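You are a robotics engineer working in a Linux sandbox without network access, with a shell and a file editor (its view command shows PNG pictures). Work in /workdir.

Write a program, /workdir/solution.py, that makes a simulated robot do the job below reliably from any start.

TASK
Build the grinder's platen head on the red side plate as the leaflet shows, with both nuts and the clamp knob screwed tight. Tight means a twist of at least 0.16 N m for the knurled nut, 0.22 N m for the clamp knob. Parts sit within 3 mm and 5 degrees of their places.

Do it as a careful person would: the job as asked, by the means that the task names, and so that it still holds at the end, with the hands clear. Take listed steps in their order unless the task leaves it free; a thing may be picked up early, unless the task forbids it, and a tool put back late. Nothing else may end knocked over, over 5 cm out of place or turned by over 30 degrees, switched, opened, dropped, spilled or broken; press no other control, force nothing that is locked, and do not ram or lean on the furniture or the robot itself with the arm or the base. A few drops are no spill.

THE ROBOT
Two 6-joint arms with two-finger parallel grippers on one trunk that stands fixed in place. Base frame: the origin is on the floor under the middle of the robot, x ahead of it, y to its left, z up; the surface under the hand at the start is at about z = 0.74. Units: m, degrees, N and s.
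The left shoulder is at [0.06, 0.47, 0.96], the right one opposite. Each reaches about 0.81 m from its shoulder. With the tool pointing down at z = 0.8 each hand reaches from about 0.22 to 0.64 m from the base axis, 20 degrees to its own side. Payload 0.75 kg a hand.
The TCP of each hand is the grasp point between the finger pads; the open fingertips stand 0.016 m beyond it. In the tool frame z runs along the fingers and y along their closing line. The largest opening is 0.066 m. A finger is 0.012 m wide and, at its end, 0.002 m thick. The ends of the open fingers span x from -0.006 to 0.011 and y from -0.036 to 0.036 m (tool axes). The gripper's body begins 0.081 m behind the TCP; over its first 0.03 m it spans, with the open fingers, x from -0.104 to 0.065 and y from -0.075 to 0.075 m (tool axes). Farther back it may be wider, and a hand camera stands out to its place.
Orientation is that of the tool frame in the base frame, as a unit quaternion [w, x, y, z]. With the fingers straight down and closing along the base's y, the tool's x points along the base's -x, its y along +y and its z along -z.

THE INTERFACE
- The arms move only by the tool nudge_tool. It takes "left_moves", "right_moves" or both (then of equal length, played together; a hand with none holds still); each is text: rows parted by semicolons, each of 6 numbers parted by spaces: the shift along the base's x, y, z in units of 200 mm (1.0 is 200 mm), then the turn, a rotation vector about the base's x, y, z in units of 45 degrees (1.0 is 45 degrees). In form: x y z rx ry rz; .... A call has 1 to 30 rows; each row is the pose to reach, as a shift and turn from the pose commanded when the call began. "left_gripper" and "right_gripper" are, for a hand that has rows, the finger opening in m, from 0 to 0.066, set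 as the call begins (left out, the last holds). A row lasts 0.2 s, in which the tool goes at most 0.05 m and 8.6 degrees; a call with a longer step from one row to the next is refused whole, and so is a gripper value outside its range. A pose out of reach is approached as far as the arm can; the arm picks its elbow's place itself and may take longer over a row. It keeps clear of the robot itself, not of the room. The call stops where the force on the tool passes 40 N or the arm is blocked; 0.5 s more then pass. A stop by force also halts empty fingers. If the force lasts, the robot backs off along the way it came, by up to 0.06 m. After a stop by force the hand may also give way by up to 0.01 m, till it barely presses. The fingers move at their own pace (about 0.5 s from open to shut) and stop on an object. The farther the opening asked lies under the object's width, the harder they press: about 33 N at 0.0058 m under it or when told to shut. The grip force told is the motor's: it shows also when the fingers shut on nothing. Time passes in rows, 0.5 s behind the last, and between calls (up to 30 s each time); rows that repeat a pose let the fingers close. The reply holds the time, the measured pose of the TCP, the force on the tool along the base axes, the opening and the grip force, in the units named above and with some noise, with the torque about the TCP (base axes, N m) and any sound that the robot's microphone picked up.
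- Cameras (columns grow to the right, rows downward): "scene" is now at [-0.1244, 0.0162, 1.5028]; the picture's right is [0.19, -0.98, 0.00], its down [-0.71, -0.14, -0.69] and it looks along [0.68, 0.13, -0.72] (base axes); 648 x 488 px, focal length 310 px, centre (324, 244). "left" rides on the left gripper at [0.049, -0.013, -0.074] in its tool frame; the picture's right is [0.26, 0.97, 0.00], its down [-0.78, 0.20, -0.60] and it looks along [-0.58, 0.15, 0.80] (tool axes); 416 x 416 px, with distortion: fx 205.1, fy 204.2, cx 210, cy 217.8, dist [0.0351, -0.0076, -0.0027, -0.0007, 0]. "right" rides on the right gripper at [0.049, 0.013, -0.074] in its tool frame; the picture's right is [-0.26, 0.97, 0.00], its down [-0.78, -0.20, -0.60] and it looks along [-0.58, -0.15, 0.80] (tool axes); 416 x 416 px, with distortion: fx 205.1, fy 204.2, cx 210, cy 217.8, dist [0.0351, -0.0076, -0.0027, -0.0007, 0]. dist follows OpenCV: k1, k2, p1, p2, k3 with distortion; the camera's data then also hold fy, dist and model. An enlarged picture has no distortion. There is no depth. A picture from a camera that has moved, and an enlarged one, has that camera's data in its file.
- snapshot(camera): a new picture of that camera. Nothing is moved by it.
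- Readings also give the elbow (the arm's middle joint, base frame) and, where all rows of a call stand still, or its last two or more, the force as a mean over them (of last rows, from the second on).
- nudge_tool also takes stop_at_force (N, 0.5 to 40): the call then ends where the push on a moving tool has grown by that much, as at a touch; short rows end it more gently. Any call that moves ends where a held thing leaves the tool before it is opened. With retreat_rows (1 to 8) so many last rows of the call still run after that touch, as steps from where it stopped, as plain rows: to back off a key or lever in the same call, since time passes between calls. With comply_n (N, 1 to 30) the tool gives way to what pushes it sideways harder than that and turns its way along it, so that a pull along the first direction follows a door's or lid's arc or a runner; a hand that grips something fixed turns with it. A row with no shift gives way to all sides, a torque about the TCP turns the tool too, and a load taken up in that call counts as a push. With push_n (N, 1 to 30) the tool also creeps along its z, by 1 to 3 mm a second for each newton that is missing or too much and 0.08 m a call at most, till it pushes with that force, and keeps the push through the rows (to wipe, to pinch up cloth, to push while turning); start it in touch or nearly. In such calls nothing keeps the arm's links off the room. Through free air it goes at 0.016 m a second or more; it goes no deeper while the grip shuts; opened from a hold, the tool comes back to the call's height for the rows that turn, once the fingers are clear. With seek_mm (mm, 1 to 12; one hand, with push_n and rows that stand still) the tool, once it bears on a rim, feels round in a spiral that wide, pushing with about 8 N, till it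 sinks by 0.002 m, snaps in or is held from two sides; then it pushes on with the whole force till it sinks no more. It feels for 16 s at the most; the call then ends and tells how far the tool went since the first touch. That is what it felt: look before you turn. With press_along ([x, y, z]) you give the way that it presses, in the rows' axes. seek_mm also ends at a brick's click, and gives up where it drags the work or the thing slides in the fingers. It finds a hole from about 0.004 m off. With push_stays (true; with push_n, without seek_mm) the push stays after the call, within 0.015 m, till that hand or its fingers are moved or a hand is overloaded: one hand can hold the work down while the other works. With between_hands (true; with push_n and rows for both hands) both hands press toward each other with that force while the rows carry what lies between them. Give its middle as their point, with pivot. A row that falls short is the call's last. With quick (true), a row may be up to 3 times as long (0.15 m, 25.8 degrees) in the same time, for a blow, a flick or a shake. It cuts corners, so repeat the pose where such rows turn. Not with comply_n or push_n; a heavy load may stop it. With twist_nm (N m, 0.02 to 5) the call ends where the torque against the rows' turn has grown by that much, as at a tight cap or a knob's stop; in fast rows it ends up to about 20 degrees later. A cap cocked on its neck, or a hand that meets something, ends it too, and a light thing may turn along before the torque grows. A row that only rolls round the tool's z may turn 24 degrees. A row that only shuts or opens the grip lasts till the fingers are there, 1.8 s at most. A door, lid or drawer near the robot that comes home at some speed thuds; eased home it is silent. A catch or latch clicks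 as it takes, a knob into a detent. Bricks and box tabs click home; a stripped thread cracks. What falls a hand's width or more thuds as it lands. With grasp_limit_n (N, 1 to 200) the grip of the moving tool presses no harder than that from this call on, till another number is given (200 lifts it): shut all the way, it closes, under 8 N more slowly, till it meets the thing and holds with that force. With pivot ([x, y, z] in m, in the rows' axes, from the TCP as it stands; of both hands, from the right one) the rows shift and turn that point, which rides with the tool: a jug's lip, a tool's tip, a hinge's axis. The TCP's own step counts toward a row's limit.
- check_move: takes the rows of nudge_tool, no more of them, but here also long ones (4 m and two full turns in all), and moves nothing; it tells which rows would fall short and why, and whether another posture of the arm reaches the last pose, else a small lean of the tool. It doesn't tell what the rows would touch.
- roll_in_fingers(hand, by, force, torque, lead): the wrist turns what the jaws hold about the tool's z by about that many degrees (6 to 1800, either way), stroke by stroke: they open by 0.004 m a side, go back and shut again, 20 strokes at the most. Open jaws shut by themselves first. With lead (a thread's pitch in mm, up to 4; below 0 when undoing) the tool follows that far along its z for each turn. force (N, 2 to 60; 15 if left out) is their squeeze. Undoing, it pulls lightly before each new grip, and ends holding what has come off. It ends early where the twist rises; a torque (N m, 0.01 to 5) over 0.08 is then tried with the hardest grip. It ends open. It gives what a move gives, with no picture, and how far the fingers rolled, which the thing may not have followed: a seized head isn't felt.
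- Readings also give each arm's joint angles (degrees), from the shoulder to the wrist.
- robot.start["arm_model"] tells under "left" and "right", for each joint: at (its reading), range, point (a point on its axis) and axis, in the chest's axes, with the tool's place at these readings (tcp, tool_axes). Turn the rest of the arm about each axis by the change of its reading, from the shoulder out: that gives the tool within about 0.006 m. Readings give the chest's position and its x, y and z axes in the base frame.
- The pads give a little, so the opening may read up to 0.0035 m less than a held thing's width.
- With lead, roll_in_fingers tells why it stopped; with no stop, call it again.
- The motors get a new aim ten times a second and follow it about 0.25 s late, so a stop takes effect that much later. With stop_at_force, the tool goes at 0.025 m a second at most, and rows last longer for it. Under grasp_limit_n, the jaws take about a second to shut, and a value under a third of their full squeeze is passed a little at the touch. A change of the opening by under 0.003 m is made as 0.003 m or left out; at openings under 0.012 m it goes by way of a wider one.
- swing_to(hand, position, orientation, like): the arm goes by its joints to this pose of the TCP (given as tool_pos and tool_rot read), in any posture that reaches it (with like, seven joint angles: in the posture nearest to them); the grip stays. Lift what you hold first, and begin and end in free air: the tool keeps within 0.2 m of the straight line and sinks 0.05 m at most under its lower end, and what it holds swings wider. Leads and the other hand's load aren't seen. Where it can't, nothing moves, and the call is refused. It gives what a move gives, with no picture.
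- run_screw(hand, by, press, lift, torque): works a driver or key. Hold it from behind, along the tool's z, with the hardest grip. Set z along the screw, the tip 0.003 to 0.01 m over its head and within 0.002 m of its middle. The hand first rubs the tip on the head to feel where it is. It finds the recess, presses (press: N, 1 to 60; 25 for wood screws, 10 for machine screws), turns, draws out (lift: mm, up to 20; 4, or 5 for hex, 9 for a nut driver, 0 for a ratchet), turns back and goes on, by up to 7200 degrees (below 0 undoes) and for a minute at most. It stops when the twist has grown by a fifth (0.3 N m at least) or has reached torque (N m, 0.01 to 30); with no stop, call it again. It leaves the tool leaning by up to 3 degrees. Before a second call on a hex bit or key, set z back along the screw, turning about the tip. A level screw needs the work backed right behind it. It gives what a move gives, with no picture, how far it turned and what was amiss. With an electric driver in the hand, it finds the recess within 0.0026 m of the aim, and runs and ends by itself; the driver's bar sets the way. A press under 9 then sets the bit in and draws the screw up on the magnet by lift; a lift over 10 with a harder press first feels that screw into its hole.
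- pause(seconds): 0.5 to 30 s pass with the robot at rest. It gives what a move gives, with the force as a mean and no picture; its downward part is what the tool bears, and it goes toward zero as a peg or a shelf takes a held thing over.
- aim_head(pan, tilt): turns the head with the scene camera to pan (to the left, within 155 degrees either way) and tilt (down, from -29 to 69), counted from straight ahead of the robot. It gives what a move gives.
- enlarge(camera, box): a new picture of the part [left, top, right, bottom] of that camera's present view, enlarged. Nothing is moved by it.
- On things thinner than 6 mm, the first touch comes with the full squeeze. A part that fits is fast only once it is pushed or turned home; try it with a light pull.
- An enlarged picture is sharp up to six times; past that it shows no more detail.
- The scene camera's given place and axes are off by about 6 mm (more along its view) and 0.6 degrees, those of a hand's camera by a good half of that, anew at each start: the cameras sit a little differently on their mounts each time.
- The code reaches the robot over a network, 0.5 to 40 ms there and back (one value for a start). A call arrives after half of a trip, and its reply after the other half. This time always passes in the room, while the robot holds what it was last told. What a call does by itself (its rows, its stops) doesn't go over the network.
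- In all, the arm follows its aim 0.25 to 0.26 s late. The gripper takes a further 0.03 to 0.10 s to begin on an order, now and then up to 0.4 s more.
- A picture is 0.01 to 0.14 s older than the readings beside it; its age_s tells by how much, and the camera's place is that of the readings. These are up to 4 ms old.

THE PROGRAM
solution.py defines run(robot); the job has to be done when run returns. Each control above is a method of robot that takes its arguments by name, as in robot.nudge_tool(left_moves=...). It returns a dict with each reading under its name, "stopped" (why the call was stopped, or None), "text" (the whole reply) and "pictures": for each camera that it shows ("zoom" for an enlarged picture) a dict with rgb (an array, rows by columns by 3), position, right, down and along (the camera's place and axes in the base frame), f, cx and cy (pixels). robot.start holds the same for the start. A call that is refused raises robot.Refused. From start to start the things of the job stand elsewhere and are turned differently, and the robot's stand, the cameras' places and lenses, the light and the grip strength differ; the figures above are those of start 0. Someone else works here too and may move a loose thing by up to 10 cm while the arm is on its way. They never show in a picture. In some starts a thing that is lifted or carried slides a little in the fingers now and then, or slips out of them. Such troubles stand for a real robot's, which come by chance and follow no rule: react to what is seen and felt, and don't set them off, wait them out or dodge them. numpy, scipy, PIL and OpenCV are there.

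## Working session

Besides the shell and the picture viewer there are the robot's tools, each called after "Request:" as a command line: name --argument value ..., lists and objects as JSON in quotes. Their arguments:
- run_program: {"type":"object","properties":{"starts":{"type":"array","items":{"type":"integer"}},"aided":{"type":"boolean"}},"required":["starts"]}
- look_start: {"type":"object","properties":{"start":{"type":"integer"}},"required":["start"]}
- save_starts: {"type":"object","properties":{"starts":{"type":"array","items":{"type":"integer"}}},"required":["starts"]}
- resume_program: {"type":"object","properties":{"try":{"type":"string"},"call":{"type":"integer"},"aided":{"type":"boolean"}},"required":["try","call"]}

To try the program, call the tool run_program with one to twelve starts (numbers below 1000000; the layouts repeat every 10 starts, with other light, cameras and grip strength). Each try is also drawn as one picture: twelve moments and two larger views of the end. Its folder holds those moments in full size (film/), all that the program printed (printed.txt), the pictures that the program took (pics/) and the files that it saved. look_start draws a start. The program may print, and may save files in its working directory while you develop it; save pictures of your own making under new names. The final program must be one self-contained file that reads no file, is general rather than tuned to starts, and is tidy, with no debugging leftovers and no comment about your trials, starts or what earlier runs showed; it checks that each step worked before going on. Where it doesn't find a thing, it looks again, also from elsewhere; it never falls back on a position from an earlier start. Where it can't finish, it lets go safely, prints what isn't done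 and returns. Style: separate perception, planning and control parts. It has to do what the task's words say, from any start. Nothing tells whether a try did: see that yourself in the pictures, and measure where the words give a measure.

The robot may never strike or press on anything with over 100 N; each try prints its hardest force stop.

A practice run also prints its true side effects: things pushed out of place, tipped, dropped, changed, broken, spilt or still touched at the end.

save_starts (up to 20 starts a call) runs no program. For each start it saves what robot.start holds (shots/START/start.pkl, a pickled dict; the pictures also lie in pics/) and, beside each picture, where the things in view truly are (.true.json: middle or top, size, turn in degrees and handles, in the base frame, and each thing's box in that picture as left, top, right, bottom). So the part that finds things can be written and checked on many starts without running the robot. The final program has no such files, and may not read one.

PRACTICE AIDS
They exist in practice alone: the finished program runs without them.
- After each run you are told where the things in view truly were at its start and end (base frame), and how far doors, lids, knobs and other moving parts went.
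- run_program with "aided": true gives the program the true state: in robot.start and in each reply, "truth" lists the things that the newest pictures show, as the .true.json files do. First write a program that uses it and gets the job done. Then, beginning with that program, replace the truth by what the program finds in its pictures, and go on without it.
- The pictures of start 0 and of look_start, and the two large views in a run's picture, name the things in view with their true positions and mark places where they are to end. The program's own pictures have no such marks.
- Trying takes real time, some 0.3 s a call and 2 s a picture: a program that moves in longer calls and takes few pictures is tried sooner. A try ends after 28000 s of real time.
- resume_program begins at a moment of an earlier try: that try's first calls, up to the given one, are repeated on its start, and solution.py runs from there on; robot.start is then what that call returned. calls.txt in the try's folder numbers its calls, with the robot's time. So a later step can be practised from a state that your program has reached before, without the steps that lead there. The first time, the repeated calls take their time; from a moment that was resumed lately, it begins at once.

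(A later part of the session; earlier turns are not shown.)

```bash
cd /workdir && cat src/30_arm_model.py src/50_planning.py
```

```text
# ======================================================================================
# Arm model
# ======================================================================================

UPPER_ARM = np.array([0.05955, 0, 0.3])
FOREARM = 0.3
WRIST_TO_TCP = 0.1997
TCP_TO_TIPS = frame((1.8 * MM, 0, 16 * MM))
ELBOW_STRAIGHT = np.arctan2(UPPER_ARM[0], UPPER_ARM[2])
LINKS = np.array([[0, 0, 0], [0, 0, 0], UPPER_ARM, [0, 0, 0.2], [0, 0, 0.1], [0, 0, 0.1047]])
LINK_MASSES = np.array([0, 0.8, 0.32, 0.41, 0.12, 0.75])
LINK_CENTRES = np.array([[0, 0, 0], [0.01, 0, 0.21], [0, 0, 0.105],
                         [0, 0, 0.05], [0, 0, 0.045], [-0.012, 0, 0]])
JOINT_AXES = (2, 1, 1, 2, 1, 2)
JOINT_LOW = np.array([-175, -104, 2, -175, -105, -175]) * DEG
JOINT_HIGH = np.array([175, 70, 178, 175, 126, 175]) * DEG


def reserve(joints):
    """The angle that is left before a joint's end or before the arm is too nearly straight."""
    return min(joints[2] - ELBOW_STRAIGHT - 15 * DEG,
               3 * min((joints - JOINT_LOW).min(), (JOINT_HIGH - joints).min()) - 3 * DEG)


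class Kinematics:
    """An arm as drawn: six joint angles give the pose of its TCP."""

    def __init__(self, side):
        sign = -1 if side == "left" else 1
        self.shoulder = np.array([0.06, -0.47 * sign, 0.96])
        self.signs = np.array([sign, 1, 1, sign, 1, sign])

    def links(self, joints):
        pose, poses = frame(self.shoulder), []
        for link, axis, angle in zip(LINKS, JOINT_AXES, joints * self.signs):
            pose = pose @ frame(link) @ turn(axis, angle)
            poses.append(pose)
        return poses

    def tool(self, joints):
        return self.links(joints)[-1] @ frame((0, 0, WRIST_TO_TCP - LINKS[5, 2]))

    def joints(self, tool):
        """The elbow-up angles for a pose; beyond reach, those of the stretched arm."""
        wrist = tool[:3, 3] - WRIST_TO_TCP * tool[:3, 2] - self.shoulder
        upper = np.linalg.norm(UPPER_ARM)
        bend = np.arccos(np.clip(
            (wrist @ wrist - upper ** 2 - FOREARM ** 2) / (2 * upper * FOREARM), -1, 1))
        swing = np.arctan2(wrist[1], wrist[0])
        lift = (np.arctan2(np.hypot(*wrist[:2]), wrist[2]) - ELBOW_STRAIGHT
                - np.arctan2(FOREARM * np.sin(bend), upper + FOREARM * np.cos(bend)))
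        elbow = bend + ELBOW_STRAIGHT
        rest = (turn(2, swing) @ turn(1, lift + elbow)).T[:3, :3] @ tool[:3, :3]
        return self.signs * [swing, lift, elbow, np.arctan2(rest[1, 2], rest[0, 2]),
                             np.arccos(np.clip(rest[2, 2], -1, 1)),
                             np.arctan2(rest[2, 1], -rest[2, 0])]

    def axes(self, links):
        return np.array([link[:3, axis] for link, axis in zip(links, JOINT_AXES)]) * self.signs[:, None]

    def jacobian(self, joints):
        links = self.links(joints)
        axes, origins = self.axes(links), np.array([link[:3, 3] for link in links])
        return np.c_[np.cross(axes, self.tool(joints)[:3, 3] - origins), axes].T

    def weight_torques(self, joints):
        links = self.links(joints)
        centres = np.array([apply(link, centre) for link, centre in zip(links, LINK_CENTRES)])
        levers = [LINK_MASSES[k:] @ (centres[k:] - links[k][:3, 3]) for k in range(6)]
        return (self.axes(links) * np.cross(levers, -9.81 * UP)).sum(1)


class Calibration:
    """Where an arm's camera and fingertips truly are, learned from sightings of the plate.

    The unknowns are the joints' zero errors, their give under the arm's weight, a shift
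    of the shoulder and the camera's error on its mount.
    """
    SPREAD = np.r_[[2 * DEG] * 6, np.array([0.001, 0.1, 0.1, 0.3, 0.5, 0.001]) * DEG,
                   [8 * MM] * 3, [1.5 * MM] * 3, [0.4 * DEG] * 3]
    SCATTER = np.diag(np.r_[[0.8 * MM] * 3, [0.2 * DEG] * 3] ** 2)

    def __init__(self, kinematics, mount):
        self.kinematics = kinematics
        self.mount = mount
        self.errors = np.zeros(len(self.SPREAD))
        self.sightings = []

    @property
    def tips_in_camera(self):
        return inverse(self.mount) @ TCP_TO_TIPS

    def camera(self, joints, errors=None, torques=None):
        errors = self.errors if errors is None else errors
        torques = self.kinematics.weight_torques(joints) if torques is None else torques
        tool = self.kinematics.tool(joints + errors[:6] + errors[6:12] * torques)
        return frame(errors[12:15]) @ tool @ self.mount @ twist(errors[15:])

    def tips(self, joints):
        return self.camera(joints) @ self.tips_in_camera

    def joints(self, tips):
        """The joint readings at which the fingertips have this pose."""
        errors = self.errors
        true = self.kinematics.joints(
            frame(-errors[12:15]) @ tips @ inverse(self.mount @ twist(errors[15:]) @ self.tips_in_camera))
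        return true - errors[:6] - errors[6:12] * self.kinematics.weight_torques(true - errors[:6])

    def learn(self, joints, seen, plate, information):
        """Takes in that the camera saw the plate at the pose seen, in the camera's frame."""
        covariance = np.linalg.inv(information + np.eye(6)) + self.SCATTER
        self.sightings.append((joints, self.kinematics.weight_torques(joints), seen,
                               np.linalg.cholesky(np.linalg.inv(covariance)).T))

        def misfit(errors):
            return np.concatenate([errors / self.SPREAD] + [
                weight @ difference(self.camera(angles, errors, torques) @ sight, plate)
                for angles, torques, sight, weight in self.sightings])

        for _ in range(3 if len(self.sightings) < 8 else 1):
            now = misfit(self.errors)
            slopes = np.stack([misfit(self.errors + nudge) - now
                               for nudge in np.diag(self.SPREAD * 1e-3)], 1) * 1e3
            self.errors = self.errors - self.SPREAD * np.linalg.lstsq(slopes, now, rcond=None)[0]
# ======================================================================================
# Planning
# ======================================================================================

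WIDEST = 0.066
HOVER = 16 * MM

# A goal for a part: its pose there, how far above that it starts onto its pin, and how high
# above its underside the fingertips have to hold it.
Seat = namedtuple("Seat", "pose entry hold")

# How a hand takes a part: the part's poses at both ends, and the hand's in the part's frame.
Carry = namedtuple("Carry", "cost side source goal grasp opening")

HOLDS = {SPACER: 3.5, BEARING: 2.5, SLEEVE: 20, BLACK_WHEEL: 26, BLUE_WHEEL: 26,
         WASHER: 0, NUT: 2.5, KNOB: 63, PLATEN: 42}


def assembly_steps(plate):
    """The leaflet's steps in their order, as (kind, where, seat)."""
    def seat(kind, where, height, pin):
        return Seat(plate @ frame(where + UP * height * MM), pin - height * MM, HOLDS[kind] * MM)

    wheels = {"left": BLACK_WHEEL, "right": BLUE_WHEEL}
    steps = []
    for kind, height in ((SPACER, 0), (BEARING, 12), (SLEEVE, 22), (None, 16),
                         (BEARING, 58), (WASHER, 68), (NUT, 73)):
        for side, axle in AXLES.items():
            part = kind or wheels[side]
            steps.append((part, "on the %s axle" % side, seat(part, axle, height, AXLE_TOP)))
    return steps + [(PLATEN, "on its pins", seat(PLATEN, STUD, 0, STUD_TOP)),
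                    (KNOB, "on the stud", seat(KNOB, STUD, PLATEN_FOOT / MM, STUD_TOP))]


def hand_pose(position, azimuth, tilt):
    """Fingers down, the camera looking toward the azimuth, the tips leaning that way by tilt."""
    return frame(position) @ turn(2, azimuth) @ turn(1, np.pi - tilt)


def bearing_to(calibration, place):
    """The azimuth of a place as seen from an arm's shoulder."""
    x, y, _ = place - calibration.kinematics.shoulder
    return np.arctan2(y, x)


def clearances(points, solids):
    """How far the points stay beside or above each solid."""
    return np.array([(points @ planes[:, :3].T + planes[:, 3])[:, planes[:, 2] > -0.5].max(1).min()
                     for planes in solids])


def pose_cost(calibration, solids, points, pose, rise):
    """How awkward a hand pose is, with the way straight up from it."""
    spare = min(reserve(calibration.joints(raised(pose, height))) for height in (0, rise))
    if spare < 4 * DEG:
        return np.inf
    body = apply(pose, points)
    crowding = (np.maximum(10 * MM - clearances(body, solids), 0) / (2 * MM)) ** 2
    overhang = max(body[:, 0].max() - max(pose[0, 3] + 0.04, 0.62), 0)
    return crowding.sum() + (max(24 * DEG - spare, 0) / (7 * DEG)) ** 2 + (overhang / 0.025) ** 2


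def ring_grasp(kind, hold, tilt):
    """The hand's pose in a round part's frame; its axis runs through the pads."""
    pad = min((kind.height - hold) / 2, 6 * MM)
    return hand_pose((pad * np.tan(tilt), 0, hold + 4 * MM * abs(np.sin(tilt))), 0, tilt)


def best_heading(calibration, solids, points, place, grasp, rise):
    """The best way round for a round part's frame at a place, as (cost, pose)."""
    options = []
    for aside in span(120 * DEG, 10 * DEG):
        pose = frame(place) @ turn(2, bearing_to(calibration, place) + aside)
        options.append((pose_cost(calibration, solids, points, pose @ grasp, rise)
                        + (aside / (60 * DEG)) ** 2, pose))
    return min(options, key=lambda option: option[0])


def plan_ring_carry(side, calibration, bench, thing, seat):
    kind, solids, plans = thing.kind, bench.solids(thing), []
    opening = min(2 * kind.radius + 14 * MM, WIDEST)
    points = hand_points(opening)
    for tilt in np.array([0, 8, 15, 22, 29, -10]) * DEG:
        if plans and (tilt / (10 * DEG)) ** 2 > min(plan.cost for plan in plans):
            continue
        grasp = ring_grasp(kind, seat.hold, tilt)
        take, source = best_heading(calibration, solids, points, thing.place, grasp,
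                                    kind.height - seat.hold + 2 * HOVER)
        put, goal = best_heading(calibration, solids, points, seat.pose[:3, 3], grasp,
                                 seat.entry + HOVER)
        plans.append(Carry(take + put + (tilt / (10 * DEG)) ** 2, side, source, goal, grasp, opening))
    return min(plans, key=lambda plan: plan.cost)


def staging_seat(bench, thing, seat):
    """A bare spot on the table in front of the plate, where either hand gets at a part."""
    spots = bench.free_spots
    room = spots[:, 2] - thing.kind.radius
    for other in bench.loose():
        if other is not thing:
            room = np.minimum(room, apart(spots, other.place) - other.kind.radius - thing.kind.radius)
    reach = np.hypot(spots[:, 0] - 0.06, np.abs(spots[:, 1]) + 0.47)
    cost = (np.maximum(50 * MM - room, 0) / (10 * MM)) ** 2 + (np.maximum(reach - 0.53, 0) / 0.02) ** 2
    x, y, _ = spots[np.argmin(cost)]
    return Seat(frame((x, y, TABLE)), 0.0, seat.hold)


def within_reach(calibration, pose):
    """The pose, drawn toward the shoulder as far as is needed."""
    angle = bearing_to(calibration, pose[:3, 3])
    inward = frame(-4 * MM * np.array([np.cos(angle), np.sin(angle), 0]))
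    for _ in range(40):
        if reserve(calibration.joints(pose)) > 3 * DEG:
            break
        pose = inward @ pose
    return pose


def route(calibration, solids, points, start, goal):
    """Hand poses that lead up from the start, over everything in the way and down to the goal."""
    first, last = calibration.joints(start), calibration.joints(goal)
    count = int(max(np.linalg.norm(goal[:3, 3] - start[:3, 3]) / 0.03,
                    np.abs(last - first).max() / (6 * DEG))) + 1
    arc = [calibration.tips(first + (last - first) * k / count) for k in range(count + 1)]
    for floor in np.arange(min(start[2, 3], goal[2, 3]), 1.05, 10 * MM):
        heights = np.maximum(np.linspace(start[2, 3], goal[2, 3], count + 1), floor)
        way = [within_reach(calibration, raised(pose, height - pose[2, 3]))
               for pose, height in zip(arc, heights)]
        steps = [pose for a, b in zip(way, way[1:]) for pose in between(a, b, 12 * MM, 6 * DEG)]
        if all(clearances(apply(pose, points), solids).min() > 12 * MM for pose in steps):
            break
    return (between(start, way[0], 15 * MM, 5 * DEG) + way + [way[-1]]
            + between(way[-1], goal, 15 * MM, 5 * DEG))
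```

```bash
cd /workdir && cat src/60_control.py src/70_job.py
```

```text
# ======================================================================================
# Control
# ======================================================================================

SAG = np.array([0, 0.14, 0.16, 0.8, 0.8, 0]) * DEG          # per N m of the arm's weight
STICTION = np.array([0.3, 0.8, 0.45, 0.05, 0.15, 0.2]) * DEG


def reading_pose(reply, side):
    w, x, y, z = reply[side + "_tool_rot"]
    return frame(reply[side + "_tool_pos"], Rotation.from_quat([x, y, z, w]).as_matrix())


class Camera:
    """Takes enlarged pictures of places in the room."""

    def __init__(self, robot, name):
        self.robot, self.name = robot, name
        self.lens = View(robot.start["pictures"][name])

    def photo(self, eye, points=None):
        """A view that holds the points, or the whole picture, for a camera that is at eye."""
        size = self.lens.size.astype(float)
        box = np.r_[0, 0, size]
        if points is not None:
            pixels = np.clip(self.lens.project(apply(inverse(eye), points)), 0, size)
            half = size / 2 * np.clip((np.ptp(pixels, axis=0) / size).max(), 1 / 6, 1)
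            middle = np.clip((pixels.min(0) + pixels.max(0)) / 2, half, size - half)
            box = np.clip(np.r_[middle - half, middle + half], 0, np.r_[size, size])
        return View(self.robot.enlarge(camera=self.name, box=box.round(1).tolist())["pictures"]["zoom"])


class Arm:
    """Moves a hand's fingertips to true poses, allowing for sag and friction in the joints."""

    def __init__(self, robot, side):
        self.robot, self.side = robot, side
        self.kinematics = Kinematics(side)
        self.camera = Camera(robot, side)
        tool = reading_pose(robot.start, side)
        self.calibration = Calibration(self.kinematics, inverse(tool) @ self.camera.lens.eye)
        self.local = np.eye(4)      # a correction that holds near the last sighting
        self.stiction = STICTION.copy()
        self.droop = np.zeros(6)
        self.load = None            # the part in the hand
        self.held = None            # its pose in the frame of the fingertips
        self.take(robot.start)
        self.aim = self.joints

    def take(self, reply):
        """Takes in the readings. The tool's pose is told more finely than the joint angles."""
        rough = np.delete(reply[self.side + "_joint angles"], 2) * DEG
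        weights = np.array([10.0] * 3 + [0.75] * 3)
        slopes = self.kinematics.jacobian(rough) * weights[:, None]
        miss = difference(reading_pose(reply, self.side), self.kinematics.tool(rough)) * weights
        self.joints = rough + np.linalg.solve(slopes.T @ slopes + np.eye(6), slopes.T @ miss)
        self.opening = reply[self.side + "_opening"]
        self.reply = reply

    @property
    def eye(self):
        return self.local @ self.calibration.camera(self.joints)

    @property
    def tips(self):
        return self.eye @ self.calibration.tips_in_camera

    def joints_for(self, tips):
        return self.calibration.joints(inverse(self.local) @ tips)

    def swing(self, tips):
        """Goes to a pose in free air by an absolute order, after which the aim is known."""
        joints = self.joints_for(tips)
        tool = self.kinematics.tool(joints)
        x, y, z, w = Rotation.from_matrix(tool[:3, :3]).as_quat().tolist()
        self.take(self.robot.swing_to(hand=self.side, position=tool[:3, 3].tolist(),
                                      orientation=[w, x, y, z],
                                      like=(np.insert(joints, 2, 0) / DEG).tolist()))
        self.aim = self.joints if self.reply["stopped"] else joints

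    def send(self, aims, **options):
        """Plays the joint aims as rows; returns why the robot stopped, if it did."""
        path, last = [], self.aim
        for aim in aims:
            step = difference(self.kinematics.tool(aim), self.kinematics.tool(last))
            count = int(max(np.linalg.norm(step[:3]) / 0.045, np.linalg.norm(step[3:]) / (8 * DEG))) + 1
            path += [last + (aim - last) * k / count for k in range(1, count + 1)]
            last = aim
        for k in range(0, len(path), 30):
            origin = self.kinematics.tool(self.aim)
            rows = [difference(self.kinematics.tool(aim), origin) / np.repeat([0.2, 45 * DEG], 3)
                    for aim in path[k:k + 30]]
            moves = "; ".join(" ".join("%.6f" % value for value in row) for row in rows)
            self.take(self.robot.nudge_tool(**{self.side + "_moves": moves}, **options))
            self.aim = path[k:k + 30][-1]
            if self.reply["stopped"]:
                self.aim = self.joints
                return self.reply["stopped"]
        return None

    def follow(self, poses, free=True, **options):
        """Moves the fingertips through the poses, one a row; free if nothing is touched."""
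        start, last, ways, aims = self.joints, self.joints, np.zeros(6), []
        for pose in poses:
            target = self.joints_for(pose)
            if reserve(target) < -2 * DEG:
                raise Trouble("a pose is out of the %s arm's reach" % self.side)
            moving = np.abs(target - last) > 0.04 * DEG
            ways, last = np.where(moving, np.sign(target - last), ways), np.where(moving, target, last)
            rest = last + self.droop - SAG * self.kinematics.weight_torques(target)
            aims.append(rest + ways * self.stiction)
        aims += [aims[-1], aims[-1], rest] if free else [aims[-1]]
        stopped = self.send(aims, **options)
        note("follow", side=self.side, start=start, q=self.joints, target=last, aim=self.aim, ways=ways, droop=self.droop, stiction=self.stiction, n=len(poses), free=free, err=difference(self.tips, poses[-1]), stopped=stopped, reply=self.reply, opt=options)  #DBG
        if stopped and not options:
            raise Trouble("the %s hand met something" % self.side)
        if free:
            short = np.clip(last - self.joints, -0.4 * DEG, 0.4 * DEG) * np.abs(ways)
            self.droop = self.droop + 0.15 * short
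            self.stiction = np.clip(self.stiction + 0.1 * short * ways, STICTION / 2, 2 * STICTION)
        return stopped

    def line(self, pose, step=8 * MM, **options):
        return self.follow(between(self.tips, pose, step, 3 * DEG), **options)

    def settle(self, pose, level=0.9 * MM, vertical=2 * MM):
        """Goes straight to a pose in free air, and again until it is near enough."""
        for attempt in range(7):
            miss = difference(pose, self.tips)
            error = max(np.linalg.norm(miss[:2]) / level, abs(miss[2]) / vertical,
                        np.linalg.norm(miss[3:]) / (0.8 * DEG))
            if error < 1 + 0.15 * max(attempt - 2, 0):
                return
            self.line(pose)

    def grip(self, opening, rows=4, **options):
        return self.send([self.aim] * rows, **{self.side + "_gripper": float(opening)}, **options)

    def photo(self, points=None, screens=()):
        view = self.camera.photo(self.eye, points)
        note("photo", side=self.side, told=view.eye, q=self.joints)  #DBG
        view.eye = self.eye
        view.screens = hand_shape(self.opening).at(self.tips).solids + list(screens)
        return view
# ======================================================================================
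# The job
# ======================================================================================

class Job:
    def __init__(self, robot):
        self.robot = robot
        self.arms = {side: Arm(robot, side) for side in AXLES}
        self.scene = Camera(robot, "scene")
        self.scene_eye = None
        self.bench = None

    # ---- getting about ------------------------------------------------------------------

    def parking(self, arm):
        return hand_pose((0.26, 0.55 * np.sign(arm.kinematics.shoulder[1]), 1.01), 0, 0)

    def park(self, arm):
        if apart(arm.tips[:3, 3], self.parking(arm)[:3, 3]) > 0.04:
            self.travel(arm, self.parking(arm))

    def travel(self, arm, goal, **options):
        points = hand_points(max(arm.opening, options.get(arm.side + "_gripper", 0)))
        if arm.load:
            points = np.vstack([points, apply(arm.held, arm.load.kind.hull[::2])])
        arm.local = np.eye(4)
        solids = self.bench.solids(arm.load)
        arm.follow(route(arm.calibration, solids, points, arm.tips, goal), **options)

    def give_way_to(self, arm):
        for other in self.arms.values():
            if other is not arm:
                self.park(other)

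    # ---- looking ------------------------------------------------------------------------

    def find_plate(self):
        for pan, tilt in ((0, 46), (25, 42), (-25, 42), (0, 58)):
            self.robot.aim_head(pan=pan, tilt=tilt)
            wide = self.scene.photo(None)
            for place in spot_plate(wide):
                view = self.scene.photo(wide.eye, place + block((-90, 90), (-150, 150), (0, 90)))
                fit = fit_plate(view, place)
                show(view, [(PLATE, fit.pose)], "plate %.2f" % fit.quality)  #DBG
                if fit.quality > 0.7:
                    origin = view.on_level(view.pixels(fit.pose[:3, 3]), PLATE_TOP)
                    self.bench = Bench(frame(origin) @ turn(2, heading(fit.pose)))
                    self.scene_eye = self.bench.plate @ inverse(fit.pose) @ view.eye
                    say("plate", origin * 1000, heading(fit.pose) / DEG, fit.quality)  #DBG
                    return
        raise Trouble("the red plate was not found")

    def scene_view(self, low, high):
        view = self.scene.photo(self.scene_eye, grid(*zip(low, high), (TABLE, TABLE + 0.05)))
        view.eye = self.scene_eye
        view.screens = self.bench.fixture().at(self.bench.plate).solids
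        return view

    def survey(self):
        """Finds the loose parts and the bare table with the scene camera."""
        for arm in self.arms.values():
            self.park(arm)
        bench = self.bench
        views = [self.scene_view((x, y), (x + 0.3, y + 0.36))
                 for x in (0.26, 0.49) for y in bench.plate[1, 3] + np.array([-0.56, -0.22, 0.1])]
        fitted = [thing for thing in bench.things if thing.fitted]
        wanted = {kind: count - sum(thing.kind is kind for thing in fitted)
                  for kind, count in STOCK.items()}
        found = find_parts(views, wanted)
        bench.things = fitted + [Thing(sighting.kind, sighting.pose) for sighting in found]
        say("found", [(s.kind.name, round(float(s.score), 2), (s.pose[:2, 3] * 1000).round().astype(int).tolist()) for s in found])  #DBG
        places = grid(np.arange(0.28, 0.44, 0.01), span(0.12, 0.01), (TABLE,))
        radii = bare_table(self.scene_view((0.18, -0.22), (0.54, 0.22)), places)
        bench.free_spots = np.c_[places[:, :2], radii]

    def calibrate_fingertips(self, arm):
        arm.grip(0.045)
        view = arm.photo(apply(arm.tips, block((-15, 15), (-35, 35), (-15, 5))))
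        view.eye, view.screens = inverse(arm.calibration.tips_in_camera), []
        fit = fit_fingertips(view, arm.opening)
        show(view, [(fingertip_shape(arm.opening), fit.pose)], "tips %.2f" % fit.quality)  #DBG
        say("tips", arm.side, fit.pose[:3, 3] * 1000, fit.quality)  #DBG
        if fit.quality > 0.75:
            arm.calibration.mount = frame(-fit.pose[:3, 3]) @ arm.calibration.mount
        arm.grip(WIDEST)
        return fit.quality > 0.75

    def fix(self, arm, slack, close=None):
        """Corrects the arm's idea of where it is from a look at the plate."""
        plate = self.bench.plate
        screens = arm.load.kind.shape.at(arm.tips @ arm.held).solids if arm.load else []
        views = [arm.photo(None, screens)] + ([arm.photo(close, screens)] if close is not None else [])
        fixture = self.bench.fixture()
        for reach in (slack, 2.5 * slack):
            fit = fit_fixture(views, fixture, plate, reach)
            if fit.quality > 0.6 and fit.count > 60:
                break
        else:
            show(views[0], [(fixture, fit.pose)], "nofix %.2f" % fit.quality)  #DBG
            say("no fix", fit.quality, fit.count)  #DBG
            return False
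        show(views[0], [(fixture, fit.pose)], "fix %.2f" % fit.quality)  #DBG
        before = arm.tips  #DBG
        seen = inverse(views[0].eye) @ fit.pose
        arm.calibration.learn(arm.joints, seen, plate, fit.information)
        arm.local = plate @ inverse(seen) @ inverse(arm.calibration.camera(arm.joints))
        say(" fix", fit.quality, fit.count, difference(arm.tips, before)[:3] * 1000, difference(arm.tips, before)[3:] / DEG)  #DBG
        return True

    def calibrate(self, arm):
        """Looks at the plate from several postures to learn the arm's errors."""
        self.give_way_to(arm)
        target = apply(self.bench.plate, 0.7 * AXLES[arm.side])
        azimuth = bearing_to(arm.calibration, target)
        fingertips, fixes = False, 0
        for aside, tilt, back, height in ((0, 5, 0.13, 0.18), (50, 0, 0.12, 0.15), (-50, 0, 0.12, 0.15),
                                          (0, 25, 0.11, 0.135), (0, -8, 0.2, 0.135), (0, 0, 0.22, 0.07),
                                          (30, 15, 0.15, 0.18), (-30, 15, 0.15, 0.14)):
            toward = azimuth + 0.4 * aside * DEG
            place = target - back * np.array([np.cos(toward), np.sin(toward), 0]) + height * UP
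            pose = hand_pose(place, azimuth + aside * DEG, tilt * DEG)
            self.travel(arm, within_reach(arm.calibration, pose))
            fingertips = fingertips or self.calibrate_fingertips(arm)
            fixes += self.fix(arm, (45, 20, 15, 12, 8)[min(fixes, 4)] * MM)
            if fixes >= 6 and fingertips:
                return
        if fixes < 4 or not fingertips:
            raise Trouble("the %s hand's camera could not be calibrated" % arm.side)

    def look_at(self, arm, thing, slack, spread):
        """Fits a part, near where it is thought to be, in a close view from a hand."""
        kind = thing.kind
        margin = block(*[(-4 - slack / MM, 4 + slack / MM)] * 3)
        region = (apply(thing.pose, kind.hull[::3])[:, None] + margin).reshape(-1, 3)
        view = arm.photo(region, self.bench.solids(thing))
        fit = fit_part([view], kind, thing.pose, slack, spread)
        show(view, [(kind.shape, fit.pose)], "part %.2f" % fit.quality)  #DBG
        say(" look", kind.name, fit.quality, fit.count, difference(fit.pose, thing.pose)[:3] * 1000, difference(fit.pose, thing.pose)[3:] / DEG)  #DBG
        return fit

    def look_in_hand(self, arm):
        thing = arm.load
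        thing.pose = arm.tips @ arm.held
        fit = self.look_at(arm, thing, 3 * MM, freedom(2 * MM, 2 * MM, 1.5 * DEG, 2 * DEG * (thing.kind is PLATEN)))
        if fit.quality > 0.5:
            thing.pose = fit.pose
            arm.held = inverse(arm.tips) @ fit.pose
        true_pose(arm, thing)  #DBG
        return fit.quality > 0.5

    # ---- handling -----------------------------------------------------------------------

    def pick(self, arm, thing, carry):
        kind, grasp = thing.kind, carry.grasp
        thing.pose = carry.source
        rise = kind.height - grasp[2, 3]
        self.travel(arm, raised(thing.pose @ grasp, rise + 2 * HOVER), **{arm.side + "_gripper": carry.opening})
        for slack, height in ((12 * MM, 8 * MM), (3 * MM, 4 * MM)):
            fit = self.look_at(arm, thing, slack, freedom(5 * MM, 3 * MM, 0, 0.1 * (kind is PLATEN)))
            if fit.quality < 0.5:
                raise Trouble("the %s is not where it was" % kind.name)
            thing.pose = fit.pose
            arm.settle(raised(thing.pose @ grasp, rise + height))
        goal = thing.pose @ grasp
        arm.line(goal)
        arm.settle(goal, 1.3 * MM, 1.0 * MM)
        say(" at grasp", difference(arm.tips, goal)[:3] * 1000)  #DBG
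        arm.grip(0.0)
        say(" gripped", arm.opening * 1000, arm.reply[arm.side + "_gripper_force"], difference(arm.tips, goal)[:3] * 1000)  #DBG
        arm.load, arm.held = thing, inverse(arm.tips) @ thing.pose
        arm.line(raised(arm.tips, 25 * MM), 5 * MM, free=False)
        self.look_in_hand(arm)

    def release(self, arm, opening):
        thing = arm.load
        thing.pose = arm.tips @ arm.held
        arm.grip(opening)
        arm.load = None

    def put(self, arm, carry, seat):
        thing = arm.load

        def hand_at(height):
            return raised(carry.goal, height) @ inverse(arm.held)

        on_plate = seat.entry > 0
        self.travel(arm, hand_at(seat.entry + HOVER))
        self.look_in_hand(arm)
        if on_plate:
            self.fix(arm, 4 * MM, apply(seat.pose, block((-35, 35), (-35, 35), (-10, seat.entry / MM))))
        arm.settle(hand_at(seat.entry + 4 * MM))
        say(" at entry", difference(arm.tips, hand_at(seat.entry + 4 * MM))[:3] * 1000)  #DBG
        true_pose(arm, thing)  #DBG
        if on_plate:
            arm.line(hand_at(seat.entry - 7 * MM), 3 * MM, free=False)
            say(" entered", difference(arm.tips, hand_at(seat.entry - 7 * MM))[:3] * 1000)  #DBG
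        arm.line(hand_at(-1.5 * MM), 6 * MM, free=False)
        say(" down", difference(arm.tips, hand_at(0))[:3] * 1000, arm.reply[arm.side + "_ft_force"])  #DBG
        self.release(arm, carry.opening)
        top = max(thing.kind.height, seat.entry) + carry.goal[2, 3]
        arm.line(raised(arm.tips, top + HOVER - arm.tips[2, 3]), 10 * MM)
        thing.pose, thing.fitted = carry.goal, on_plate
        fit = self.look_at(arm, thing, 3 * MM, freedom(2 * MM, 4 * MM))
        true_pose(None, thing)  #DBG

    def bring(self, kind, seat):
        bench = self.bench
        for _ in range(3):
            plans = [(plan_ring_carry(side, arm.calibration, bench, thing, seat), thing)
                     for thing in bench.loose(kind) for side, arm in self.arms.items()]
            carry, thing = min(plans, key=lambda plan: plan[0].cost)
            goal = seat
            if carry.cost > 100:
                plans = [(plan_ring_carry(side, arm.calibration, bench, thing, staging_seat(bench, thing, seat)), thing)
                         for thing in bench.loose(kind) for side, arm in self.arms.items()]
                carry, thing = min(plans, key=lambda plan: plan[0].cost)
                goal = staging_seat(bench, thing, seat)
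            arm = self.arms[carry.side]
            say("CARRY", kind.name, carry.side, "cost", float(carry.cost), "tilt", 180 - lean(carry.grasp) / DEG, "from", carry.source[:3, 3] * 1000, heading(carry.source) / DEG, "to", carry.goal[:3, 3] * 1000, heading(carry.goal) / DEG)  #DBG
            self.give_way_to(arm)
            self.pick(arm, thing, carry)
            self.put(arm, carry, goal)
            if thing.fitted:
                return

    def run(self):
        for arm in self.arms.values():
            arm.swing(self.parking(arm))
        self.find_plate()
        self.survey()
        for arm in self.arms.values():
            self.calibrate(arm)
        for kind, where, seat in assembly_steps(self.bench.plate)[:12]:
            self.bring(kind, seat)
        for arm in self.arms.values():
            self.park(arm)


def run(robot):
    robot = Spy(robot)  #DBG
    try:
        JOB[:] = [Job(robot)]  #DBG
        JOB[0].run()
    except Trouble as trouble:
        print("Not done:", trouble)
    finally:  #DBG
        save()  #DBG
```

```bash
cd /workdir && cat src/40_perception.py src/90_dbg.py
```

```text
# ======================================================================================
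# Perception
# ======================================================================================

Samples = namedtuple("Samples", "points normals cues")
Fit = namedtuple("Fit", "pose quality count information")


class View:
    """An undistorted picture, its camera's pose and the solids that may hide things in it."""

    def __init__(self, picture):
        self.rgb = picture["rgb"]  #DBG
        self.image = cv2.GaussianBlur(picture["rgb"].astype(np.float32), (0, 0), 0.8)
        left, _, right = np.linalg.svd(
            np.column_stack([picture["right"], picture["down"], picture["along"]]))
        self.eye = frame(picture["position"], left @ right)
        self.focal = picture["f"]
        self.centre = np.array([picture["cx"], picture["cy"]]) - 0.5
        self.size = np.array(self.image.shape[1::-1])
        self.screens = []
        self.colours = {}

    def project(self, points):
        """The pixels of points that are given in the camera's frame."""
        return points[..., :2] / np.maximum(points[..., 2:], MM) * self.focal + self.centre

    def pixels(self, points):
        return self.project(apply(inverse(self.eye), points))

    def shows(self, pixels, margin=3):
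        return ((pixels > margin) & (pixels < self.size - 1 - margin)).all(-1)

    def on_level(self, pixels, height):
        """Where the rays through these pixels meet a level plane."""
        flat = (np.asarray(pixels, float) - self.centre) / self.focal
        rays = np.concatenate([flat, np.ones_like(flat[..., :1])], -1) @ self.eye[:3, :3].T
        return self.eye[:3, 3] + rays * (height - self.eye[2, 3]) / np.minimum(rays[..., 2:], -0.05)

    def colour(self, name):
        if name not in self.colours:
            self.colours[name] = colour_map(self.image, name)
        return self.colours[name]


def sample(image, pixels):
    """The image's values at a 2-D array of pixels."""
    pixels = pixels.astype(np.float32)
    return np.concatenate([cv2.remap(image, pixels[k:k + 30000], None, cv2.INTER_LINEAR,
                                     borderMode=cv2.BORDER_REPLICATE)
                           for k in range(0, len(pixels), 30000)])


def ramp(value, low, high):
    return np.clip((value - low) / (high - low), 0, 1)


def colour_map(image, name):
    """How surely each pixel has the named colour, from 0 to 1."""
    red, green, blue = np.moveaxis(image + 6, -1, 0)
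    light = image.mean(-1) / np.percentile(image.mean(-1), 75)
    redness, yellowness = np.log(red / green), np.log(green / blue)
    tint = np.abs(np.log(red / blue))
    maps = {
        "red": lambda: ramp(redness - yellowness, 0.2, 0.6),
        "orange": lambda: ramp(redness, 0.35, 0.55) * ramp(yellowness, 0.3, 0.5),
        "brass": lambda: ramp(yellowness, 0.6, 1.0) * ramp(redness, 0.7, 0.5),
        "blue": lambda: ramp(np.log(blue / red), 0.3, 0.7),
        "black": lambda: ramp(light, 0.42, 0.28) * ramp(tint, 0.7, 0.45),
        "steel": lambda: ramp(tint, 0.38, 0.22) * ramp(light, 0.35, 0.5),
        "grey": lambda: ramp(tint, 0.4, 0.25) * ramp(light, 0.88, 0.74),
    }
    return maps[name]().astype(np.float32)


def hidden(eye, points, solids, margin):
    """Which points lie behind or inside one of the solids, each grown by the margin."""
    result = np.zeros(len(points), bool)
    for planes in solids:
        outside = planes[:, :3] @ eye + planes[:, 3] - margin
        nearing = -(points - eye) @ planes[:, :3].T
        crossing = outside / np.where(np.abs(nearing) < 1e-12, 1e-12, nearing)
        enter = np.where(nearing > -1e-12, crossing, 0).max(1)
        leave = np.where(nearing > -1e-12, 1, crossing).min(1)
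        result |= np.maximum(enter, 0) < np.minimum(leave, 1)
    return result


def outline(view, points, spacing):
    """Evenly spaced points, with their normals, on the outline of points in the camera's frame."""
    points = points[points[:, 2] > 10 * MM]
    if len(points) < 3:
        return np.zeros((0, 3)), np.zeros((0, 2))
    hull = cv2.convexHull(view.project(points).astype(np.float32), returnPoints=False)[:, 0]
    first, second = points[hull], points[np.roll(hull, -1)]
    sides = view.project(second) - view.project(first)
    lengths = np.linalg.norm(sides, axis=1)
    ends = np.r_[0, np.cumsum(lengths)]
    along = np.arange(spacing / 2, min(ends[-1], 2e4), spacing)
    k = np.searchsorted(ends, along) - 1
    share = ((along - ends[k]) / lengths[k])[:, None]
    share = share * first[k, 2:] / (share * first[k, 2:] + (1 - share) * second[k, 2:])
    return first[k] * (1 - share) + second[k] * share, sides[k, ::-1] * [1, -1] / lengths[k, None]


def visible_edges(view, shape, pose, spacing=4):
    """The outline points of a shape, in its own frame, that the view should show."""
    seen = inverse(view.eye) @ pose
    parts = [outline(view, apply(seen, points), spacing) for points, _ in shape.features]
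    cues = np.vstack([np.tile(cue, (len(part[0]), 1))
                      for part, (_, cue) in zip(parts, shape.features)])
    points, normals = (np.vstack(column) for column in zip(*parts))
    keep = view.shows(view.project(points))
    points, normals, cues = apply(inverse(seen), points[keep]), normals[keep], cues[keep]
    keep = ~hidden(inverse(seen)[:3, 3], points, shape.solids, -0.4 * MM)
    keep &= ~hidden(view.eye[:3, 3], apply(pose, points), view.screens, 1 * MM)
    return Samples(points[keep], normals[keep], cues[keep])


def contrast(change, cues):
    """How well a colour change, taken outward over an edge, agrees with the expected one."""
    return np.where(cues.any(-1), -(change * cues).sum(-1), 0.8 * np.linalg.norm(change, axis=-1))


def edge_support(view, pixels, edges, blur):
    """For each row of pixels, how well the picture has the edges there, from 0 to 1."""
    image = cv2.GaussianBlur(view.image, (0, 0), blur)
    step = edges.normals * blur
    change = sample(image, pixels + step) - sample(image, pixels - step)
    strength = np.maximum(contrast(change, edges.cues), 0)
    return (strength / (strength + 16)).mean(-1)


def edge_offsets(view, pixels, edges, reach):
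    """How far out along its normal each edge is found within reach, and how surely."""
    steps = np.arange(-reach - 1, reach + 1.01, 0.5)
    lines = pixels[:, None] + steps[:, None] * edges.normals[:, None]
    across = (edges.normals[:, ::-1] * [1, -1])[:, None]
    profile = sum(sample(view.image, lines + k * across) for k in (-1.2, 0, 1.2)) / 3
    strength = contrast(profile[:, 2:] - profile[:, :-2], edges.cues[:, None])
    before, middle, after = strength[:, :-2], strength[:, 1:-1], strength[:, 2:]
    peaks = middle * ((middle >= before) & (middle > after))
    steps = steps[2:-2]
    best = np.argmax(peaks * np.exp(-0.5 * (steps / (0.7 * reach)) ** 2), 1)
    at = np.arange(len(best)), best
    bend = np.minimum(before[at] - 2 * middle[at] + after[at], -1e-6)
    offsets = steps[best] + np.clip(0.25 * (before[at] - after[at]) / bend, -0.5, 0.5)
    return offsets, ramp(peaks[at], 2, 10)


def refine(views, shape, pose, spread, reaches, prior=None):
    """Fits a shape's pose to the edges in the views.

    The spread tells how far it may shift and turn, in base axes, from the prior pose.
    """
    prior = pose if prior is None else prior
    stiffness = 1 / np.maximum(spread, 1e-7) ** 2
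    for reach in reaches:
        rows = []
        for view in views:
            edges = visible_edges(view, shape, pose)
            if len(edges.points) < 4:
                continue
            points = apply(pose, edges.points)
            pixels = view.pixels(points)
            pull = np.stack([((view.pixels(points + nudge) - pixels) * edges.normals).sum(1) / 1e-6
                             for nudge in np.eye(3) * 1e-6], 1)
            rows.append((np.c_[pull, np.cross(points - pose[:3, 3], pull)],
                         *edge_offsets(view, pixels, edges, reach)))
        if not rows:
            return Fit(pose, 0.0, 0, np.zeros((6, 6)))
        slopes, offsets, sureness = (np.concatenate(column) for column in zip(*rows))
        drift, step = difference(pose, prior), np.zeros(6)
        for _ in range(6):
            weights = sureness / (1 + ((offsets - slopes @ step) / (0.3 * reach)) ** 2) / 4
            information = slopes.T @ (slopes * weights[:, None])
            step = np.linalg.solve(information + np.diag(stiffness),
                                   slopes.T @ (weights * offsets) - stiffness * drift)
        pose = displaced(pose, step)
    agreeing = (np.abs(offsets - slopes @ step) < 1.2) & (sureness > 0.2)
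    return Fit(pose, agreeing.mean(), agreeing.sum(), information)


def sweep(view, shape, pose, moves, blur):
    """The pose, after one of these small shifts and turns, that has the best edge support."""
    edges = visible_edges(view, shape, pose, 6)
    if len(edges.points) < 4:
        return pose
    edges = Samples(*(column[::len(column) // 150 + 1] for column in edges))
    arms = edges.points @ pose[:3, :3].T
    turns = Rotation.from_rotvec(moves[:, 3:]).as_matrix()
    points = arms @ turns.transpose(0, 2, 1) + (pose[:3, 3] + moves[:, :3])[:, None]
    return displaced(pose, moves[np.argmax(edge_support(view, view.pixels(points), edges, blur))])


def shifts(xs=(0,), ys=(0,), zs=(0,), yaws=(0,)):
    return grid(xs, ys, zs, (0,), (0,), yaws)


def freedom(level, vertical, tilt=0.0, yaw=0.0):
    return np.array([level, level, vertical, tilt, tilt, yaw])


def colour_match(view, kind, pose, places):
    """How well a part, turned as in pose, would explain the colours at each of these places."""
    colours = view.colour(kind.colour)
    inner, outer = (view.pixels(places[:, None] + points @ pose[:3, :3].T)
                    for points in (kind.coloured, kind.plain))
    match = sample(colours, inner).mean(1) - sample(colours, outer).mean(1)
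    return match * view.shows(inner).all(1)


def spot_plate(view):
    """The rough place of the red plate: the largest red patch."""
    count, _, stats, middles = cv2.connectedComponentsWithStats(
        (view.colour("red") > 0.9).astype(np.uint8))
    for k in 1 + np.argsort(-stats[1:count, cv2.CC_STAT_AREA])[:3]:
        place = view.on_level(middles[k], PLATE_TOP)
        distance = np.linalg.norm(place - view.eye[:3, 3])
        if 0.006 < stats[k, cv2.CC_STAT_AREA] * (distance / view.focal) ** 2 < 0.04:
            yield place


def fit_plate(view, place):
    """The plate's pose in a close view from the scene camera, given its rough place."""
    fits = []
    for yaw in span(40 * DEG, 20 * DEG):
        pose = frame(place) @ turn(2, yaw) @ frame((-20 * MM, 0, 0))
        moves = shifts(span(18 * MM, 3 * MM), span(12 * MM, 3 * MM), yaws=span(9 * DEG, 3 * DEG))
        pose = sweep(view, Shape(PLATE.features[:1]), pose, moves, 3)
        fits.append(refine([view], PLATE, pose, freedom(20 * MM, 8 * MM, 0.6 * DEG, 0.1),
                           (10, 8, 6, 4, 3, 2)))
    return max(fits, key=lambda fit: fit.quality)


def fit_part(views, kind, pose, slack, spread):
    """Fits a part that lies within slack, sideways, of the given pose."""
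    view = views[0]
    pixel = np.linalg.norm(pose[:3, 3] - view.eye[:3, 3]) / view.focal
    step = max(slack / 12, 1.5 * pixel)
    yaws = span(12 * DEG, 3 * DEG) if kind is PLATEN else (0,)
    blur = max(step / pixel * 0.6, 1.2)
    start = sweep(view, kind.shape, pose, shifts(span(slack, step), span(slack, step), yaws=yaws), blur)
    return refine(views, kind.shape, start, spread, (2 * blur + 2, blur + 2, 2.5, 2))


def colour_peaks(view, kind, level, count):
    """The poses on a level where the colours suit a part best."""
    corners = view.on_level(grid((0, view.size[0]), (0, view.size[1])), level)
    low = np.maximum(corners.min(0), (0.2, -0.65, 0))
    high = np.minimum(corners.max(0), (0.85, 0.65, 1))
    step = 4 * MM if kind is PLATEN else 1.5 * MM
    places = grid(np.arange(low[0], high[0], step), np.arange(low[1], high[1], step), (level,))
    places = places[view.shows(view.pixels(places), -40)]
    if not len(places):
        return
    turns = [turn(2, yaw) for yaw in (span(72 * DEG, 8 * DEG) if kind is PLATEN else (0,))]
    matches = np.array([colour_match(view, kind, pose, places) for pose in turns])
    for _ in range(count):
        k, best = np.unravel_index(matches.argmax(), matches.shape)
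        if matches[k, best] < 0.15:
            return
        yield frame(places[best]) @ turns[k], matches[k, best]
        matches[:, apart(places, places[best]) < kind.radius + 6 * MM] = 0


def fit_fingertips(view, opening):
    """The fingertips' true pose in a view whose camera is given in the frame of the tips."""
    shape, near = fingertip_shape(opening), span(9 * MM, 1.5 * MM)
    start = sweep(view, shape, np.eye(4), shifts(near, near, near), 3)
    return refine([view], shape, start, freedom(5 * MM, 5 * MM), (8, 5, 3, 2))


def fit_fixture(views, shape, pose, slack):
    """The apparent pose of the plate and what is on it, seen by a camera off by about slack."""
    view, start = views[0], pose
    blur = 1.0
    if slack > 3 * MM:
        near = span(slack, slack / 9)
        blur = max(1.5, 0.07 * slack * view.focal / np.linalg.norm(pose[:3, 3] - view.eye[:3, 3]))
        start = sweep(view, shape, pose, shifts(near, near, span(slack / 2, slack / 4),
                                                span(3 * slack, 1.5 * slack)), blur)
    spread = freedom(slack, slack, 2 * slack, 2 * slack)
    reaches = (3 * blur + 3, 2 * blur + 3, blur + 3, 3, 2, 2)
    return refine(views, shape, start, spread, reaches, pose)


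Sighting = namedtuple("Sighting", "kind pose score view")


def levels_of(kind):
    return (TABLE,) if kind.radius > 20 * MM else (PEG_SEAT,)


def sight_parts(view, kind, count):
    """Where in a view parts of a kind seem to be, with a score from 0 to 1."""
    for level in levels_of(kind):
        for pose, match in colour_peaks(view, kind, level, count):
            spread = freedom(4 * MM, 1 * MM, 0, 0.1 if kind is PLATEN else 0)
            fit = fit_part([view], kind, pose, 4 * MM, spread)
            if fit.count > 12:
                yield Sighting(kind, fit.pose, match * fit.quality, view)


def overlap(a, b):
    """Whether two sightings claim the same pixels."""
    for one, other in ((a, b), (b, a)):
        probes = apply(one.pose, one.kind.coloured)
        solids = other.kind.shape.at(other.pose).solids
        if hidden(one.view.eye[:3, 3], probes, solids, 0).mean() > 0.6:
            return True
    return False


def find_parts(views, wanted):
    """The most convincing sightings, no more of a kind than wanted tells."""
    sightings = [sighting for kind, count in wanted.items() if count for view in views
                 for sighting in sight_parts(view, kind, 2 * STOCK[kind] + 4)]
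    found = []
    for sighting in sorted(sightings, key=lambda sighting: -sighting.score):
        room = wanted[sighting.kind] - sum(other.kind is sighting.kind for other in found)
        if room and sighting.score > 0.4 and not any(overlap(sighting, other) for other in found):
            found.append(sighting)
    return found


def bare_table(view, places):
    """For each place, the radius within which the table is bare."""
    radii = np.arange(0, 101, 5)
    discs = places[:, None] + lathe([(radius, 0) for radius in radii], sides=32)
    shades = np.log(sample(view.image, view.pixels(discs)) + 6)
    shades -= np.median(shades.reshape(-1, 3), axis=0)
    bare = (np.abs(shades.mean(-1)) < 0.3) & (np.ptp(shades, axis=-1) < 0.16)
    rings = bare.reshape(len(places), len(radii), 32).sum(-1) >= 31
    return np.cumprod(rings, axis=1).sum(1) * 5 * MM - 5 * MM
LOG = []
T0 = time.time()
def note(what, **kw):
    if 'reply' in kw: kw['reply'] = {k: v for k, v in kw['reply'].items() if k not in ('pictures', 'arm_model')}
    LOG.append(dict(kw, what=what, call=CALLS[0]))
CALLS = [0]
TRUTH = {}
def say(*a):
    with np.printoptions(suppress=True, precision=1, linewidth=200, floatmode='fixed'):
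        s = ' '.join([str(CALLS[0])] + [('%.2f' % x if isinstance(x, float) else str(x)) for x in a])
    open('log.txt', 'a').write(s + '\n')
def show(v, items, txt=''):
    im = v.rgb[..., ::-1].copy()
    for shape, pose in items:
        e = visible_edges(v, shape, pose)
        if len(e.points) == 0: continue
        px = v.pixels(apply(pose, e.points)); o, w = edge_offsets(v, px, e, 2)
        for u, g in zip(px, (abs(o) < 1.2) & (w > .2)):
            cv2.circle(im, tuple(int(a) for a in np.round(u * 8)), 5, (0, 255, 0) if g else (255, 0, 255), -1, cv2.LINE_AA, 3)
    cv2.putText(im, '%d %s' % (CALLS[0], txt), (2, 14), 0, 0.5, (0, 255, 255), 1)
    cv2.imwrite('v%04d_%s.jpg' % (CALLS[0], txt.split(' ')[0]), im, [1, 88])
class Spy:
    def __init__(s, r): s._r = r; s.start = r.start; s.Refused = r.Refused
    def __getattr__(s, n):
        f = getattr(s._r, n)
        def g(**kw):
            r = f(**kw); CALLS[0] += 1
            if 'truth' in r: TRUTH['now'] = r['truth']; note('truth', truth=r['truth'])
            if r.get('stopped'): say('STOPPED', r['stopped'])
            t = r.get('text', '')
            for l in t.splitlines():
                if any(k in l.lower() for k in ('sound', 'hear', 'thud', 'click', 'crack', 'short', 'reach')): say('TEXT', l[:200])
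            return r
        return g
def save(): pickle.dump(LOG, open('log.pkl', 'wb'))
JOB = []
NAMES = {'short spacer': SPACER, 'sealed bearing': BEARING, 'distance sleeve': SLEEVE, 'rubber tyred wheel': BLACK_WHEEL, 'blue idler wheel': BLUE_WHEEL, 'thrust washer': WASHER, 'knurled nut': NUT, 'clamp knob': KNOB, 'flat platen': PLATEN}
def true_pose(arm, thing):
    if 'now' not in TRUTH: return
    pose = arm.tips @ arm.held if arm else thing.pose
    c = apply(pose, np.array([-0.0108 * (thing.kind is PLATEN), 0, thing.kind.height / 2]))
    T = [t for t in TRUTH['now'] if NAMES.get(t['name']) is thing.kind]
    if T:
        t = min(T, key=lambda t: np.linalg.norm(t['centre'] - c))
        say('   truth', (t['centre'] - c) * 1000, 'tilt', t['tilt'], 'mine', lean(pose) / DEG, 'at', t['centre'])
```

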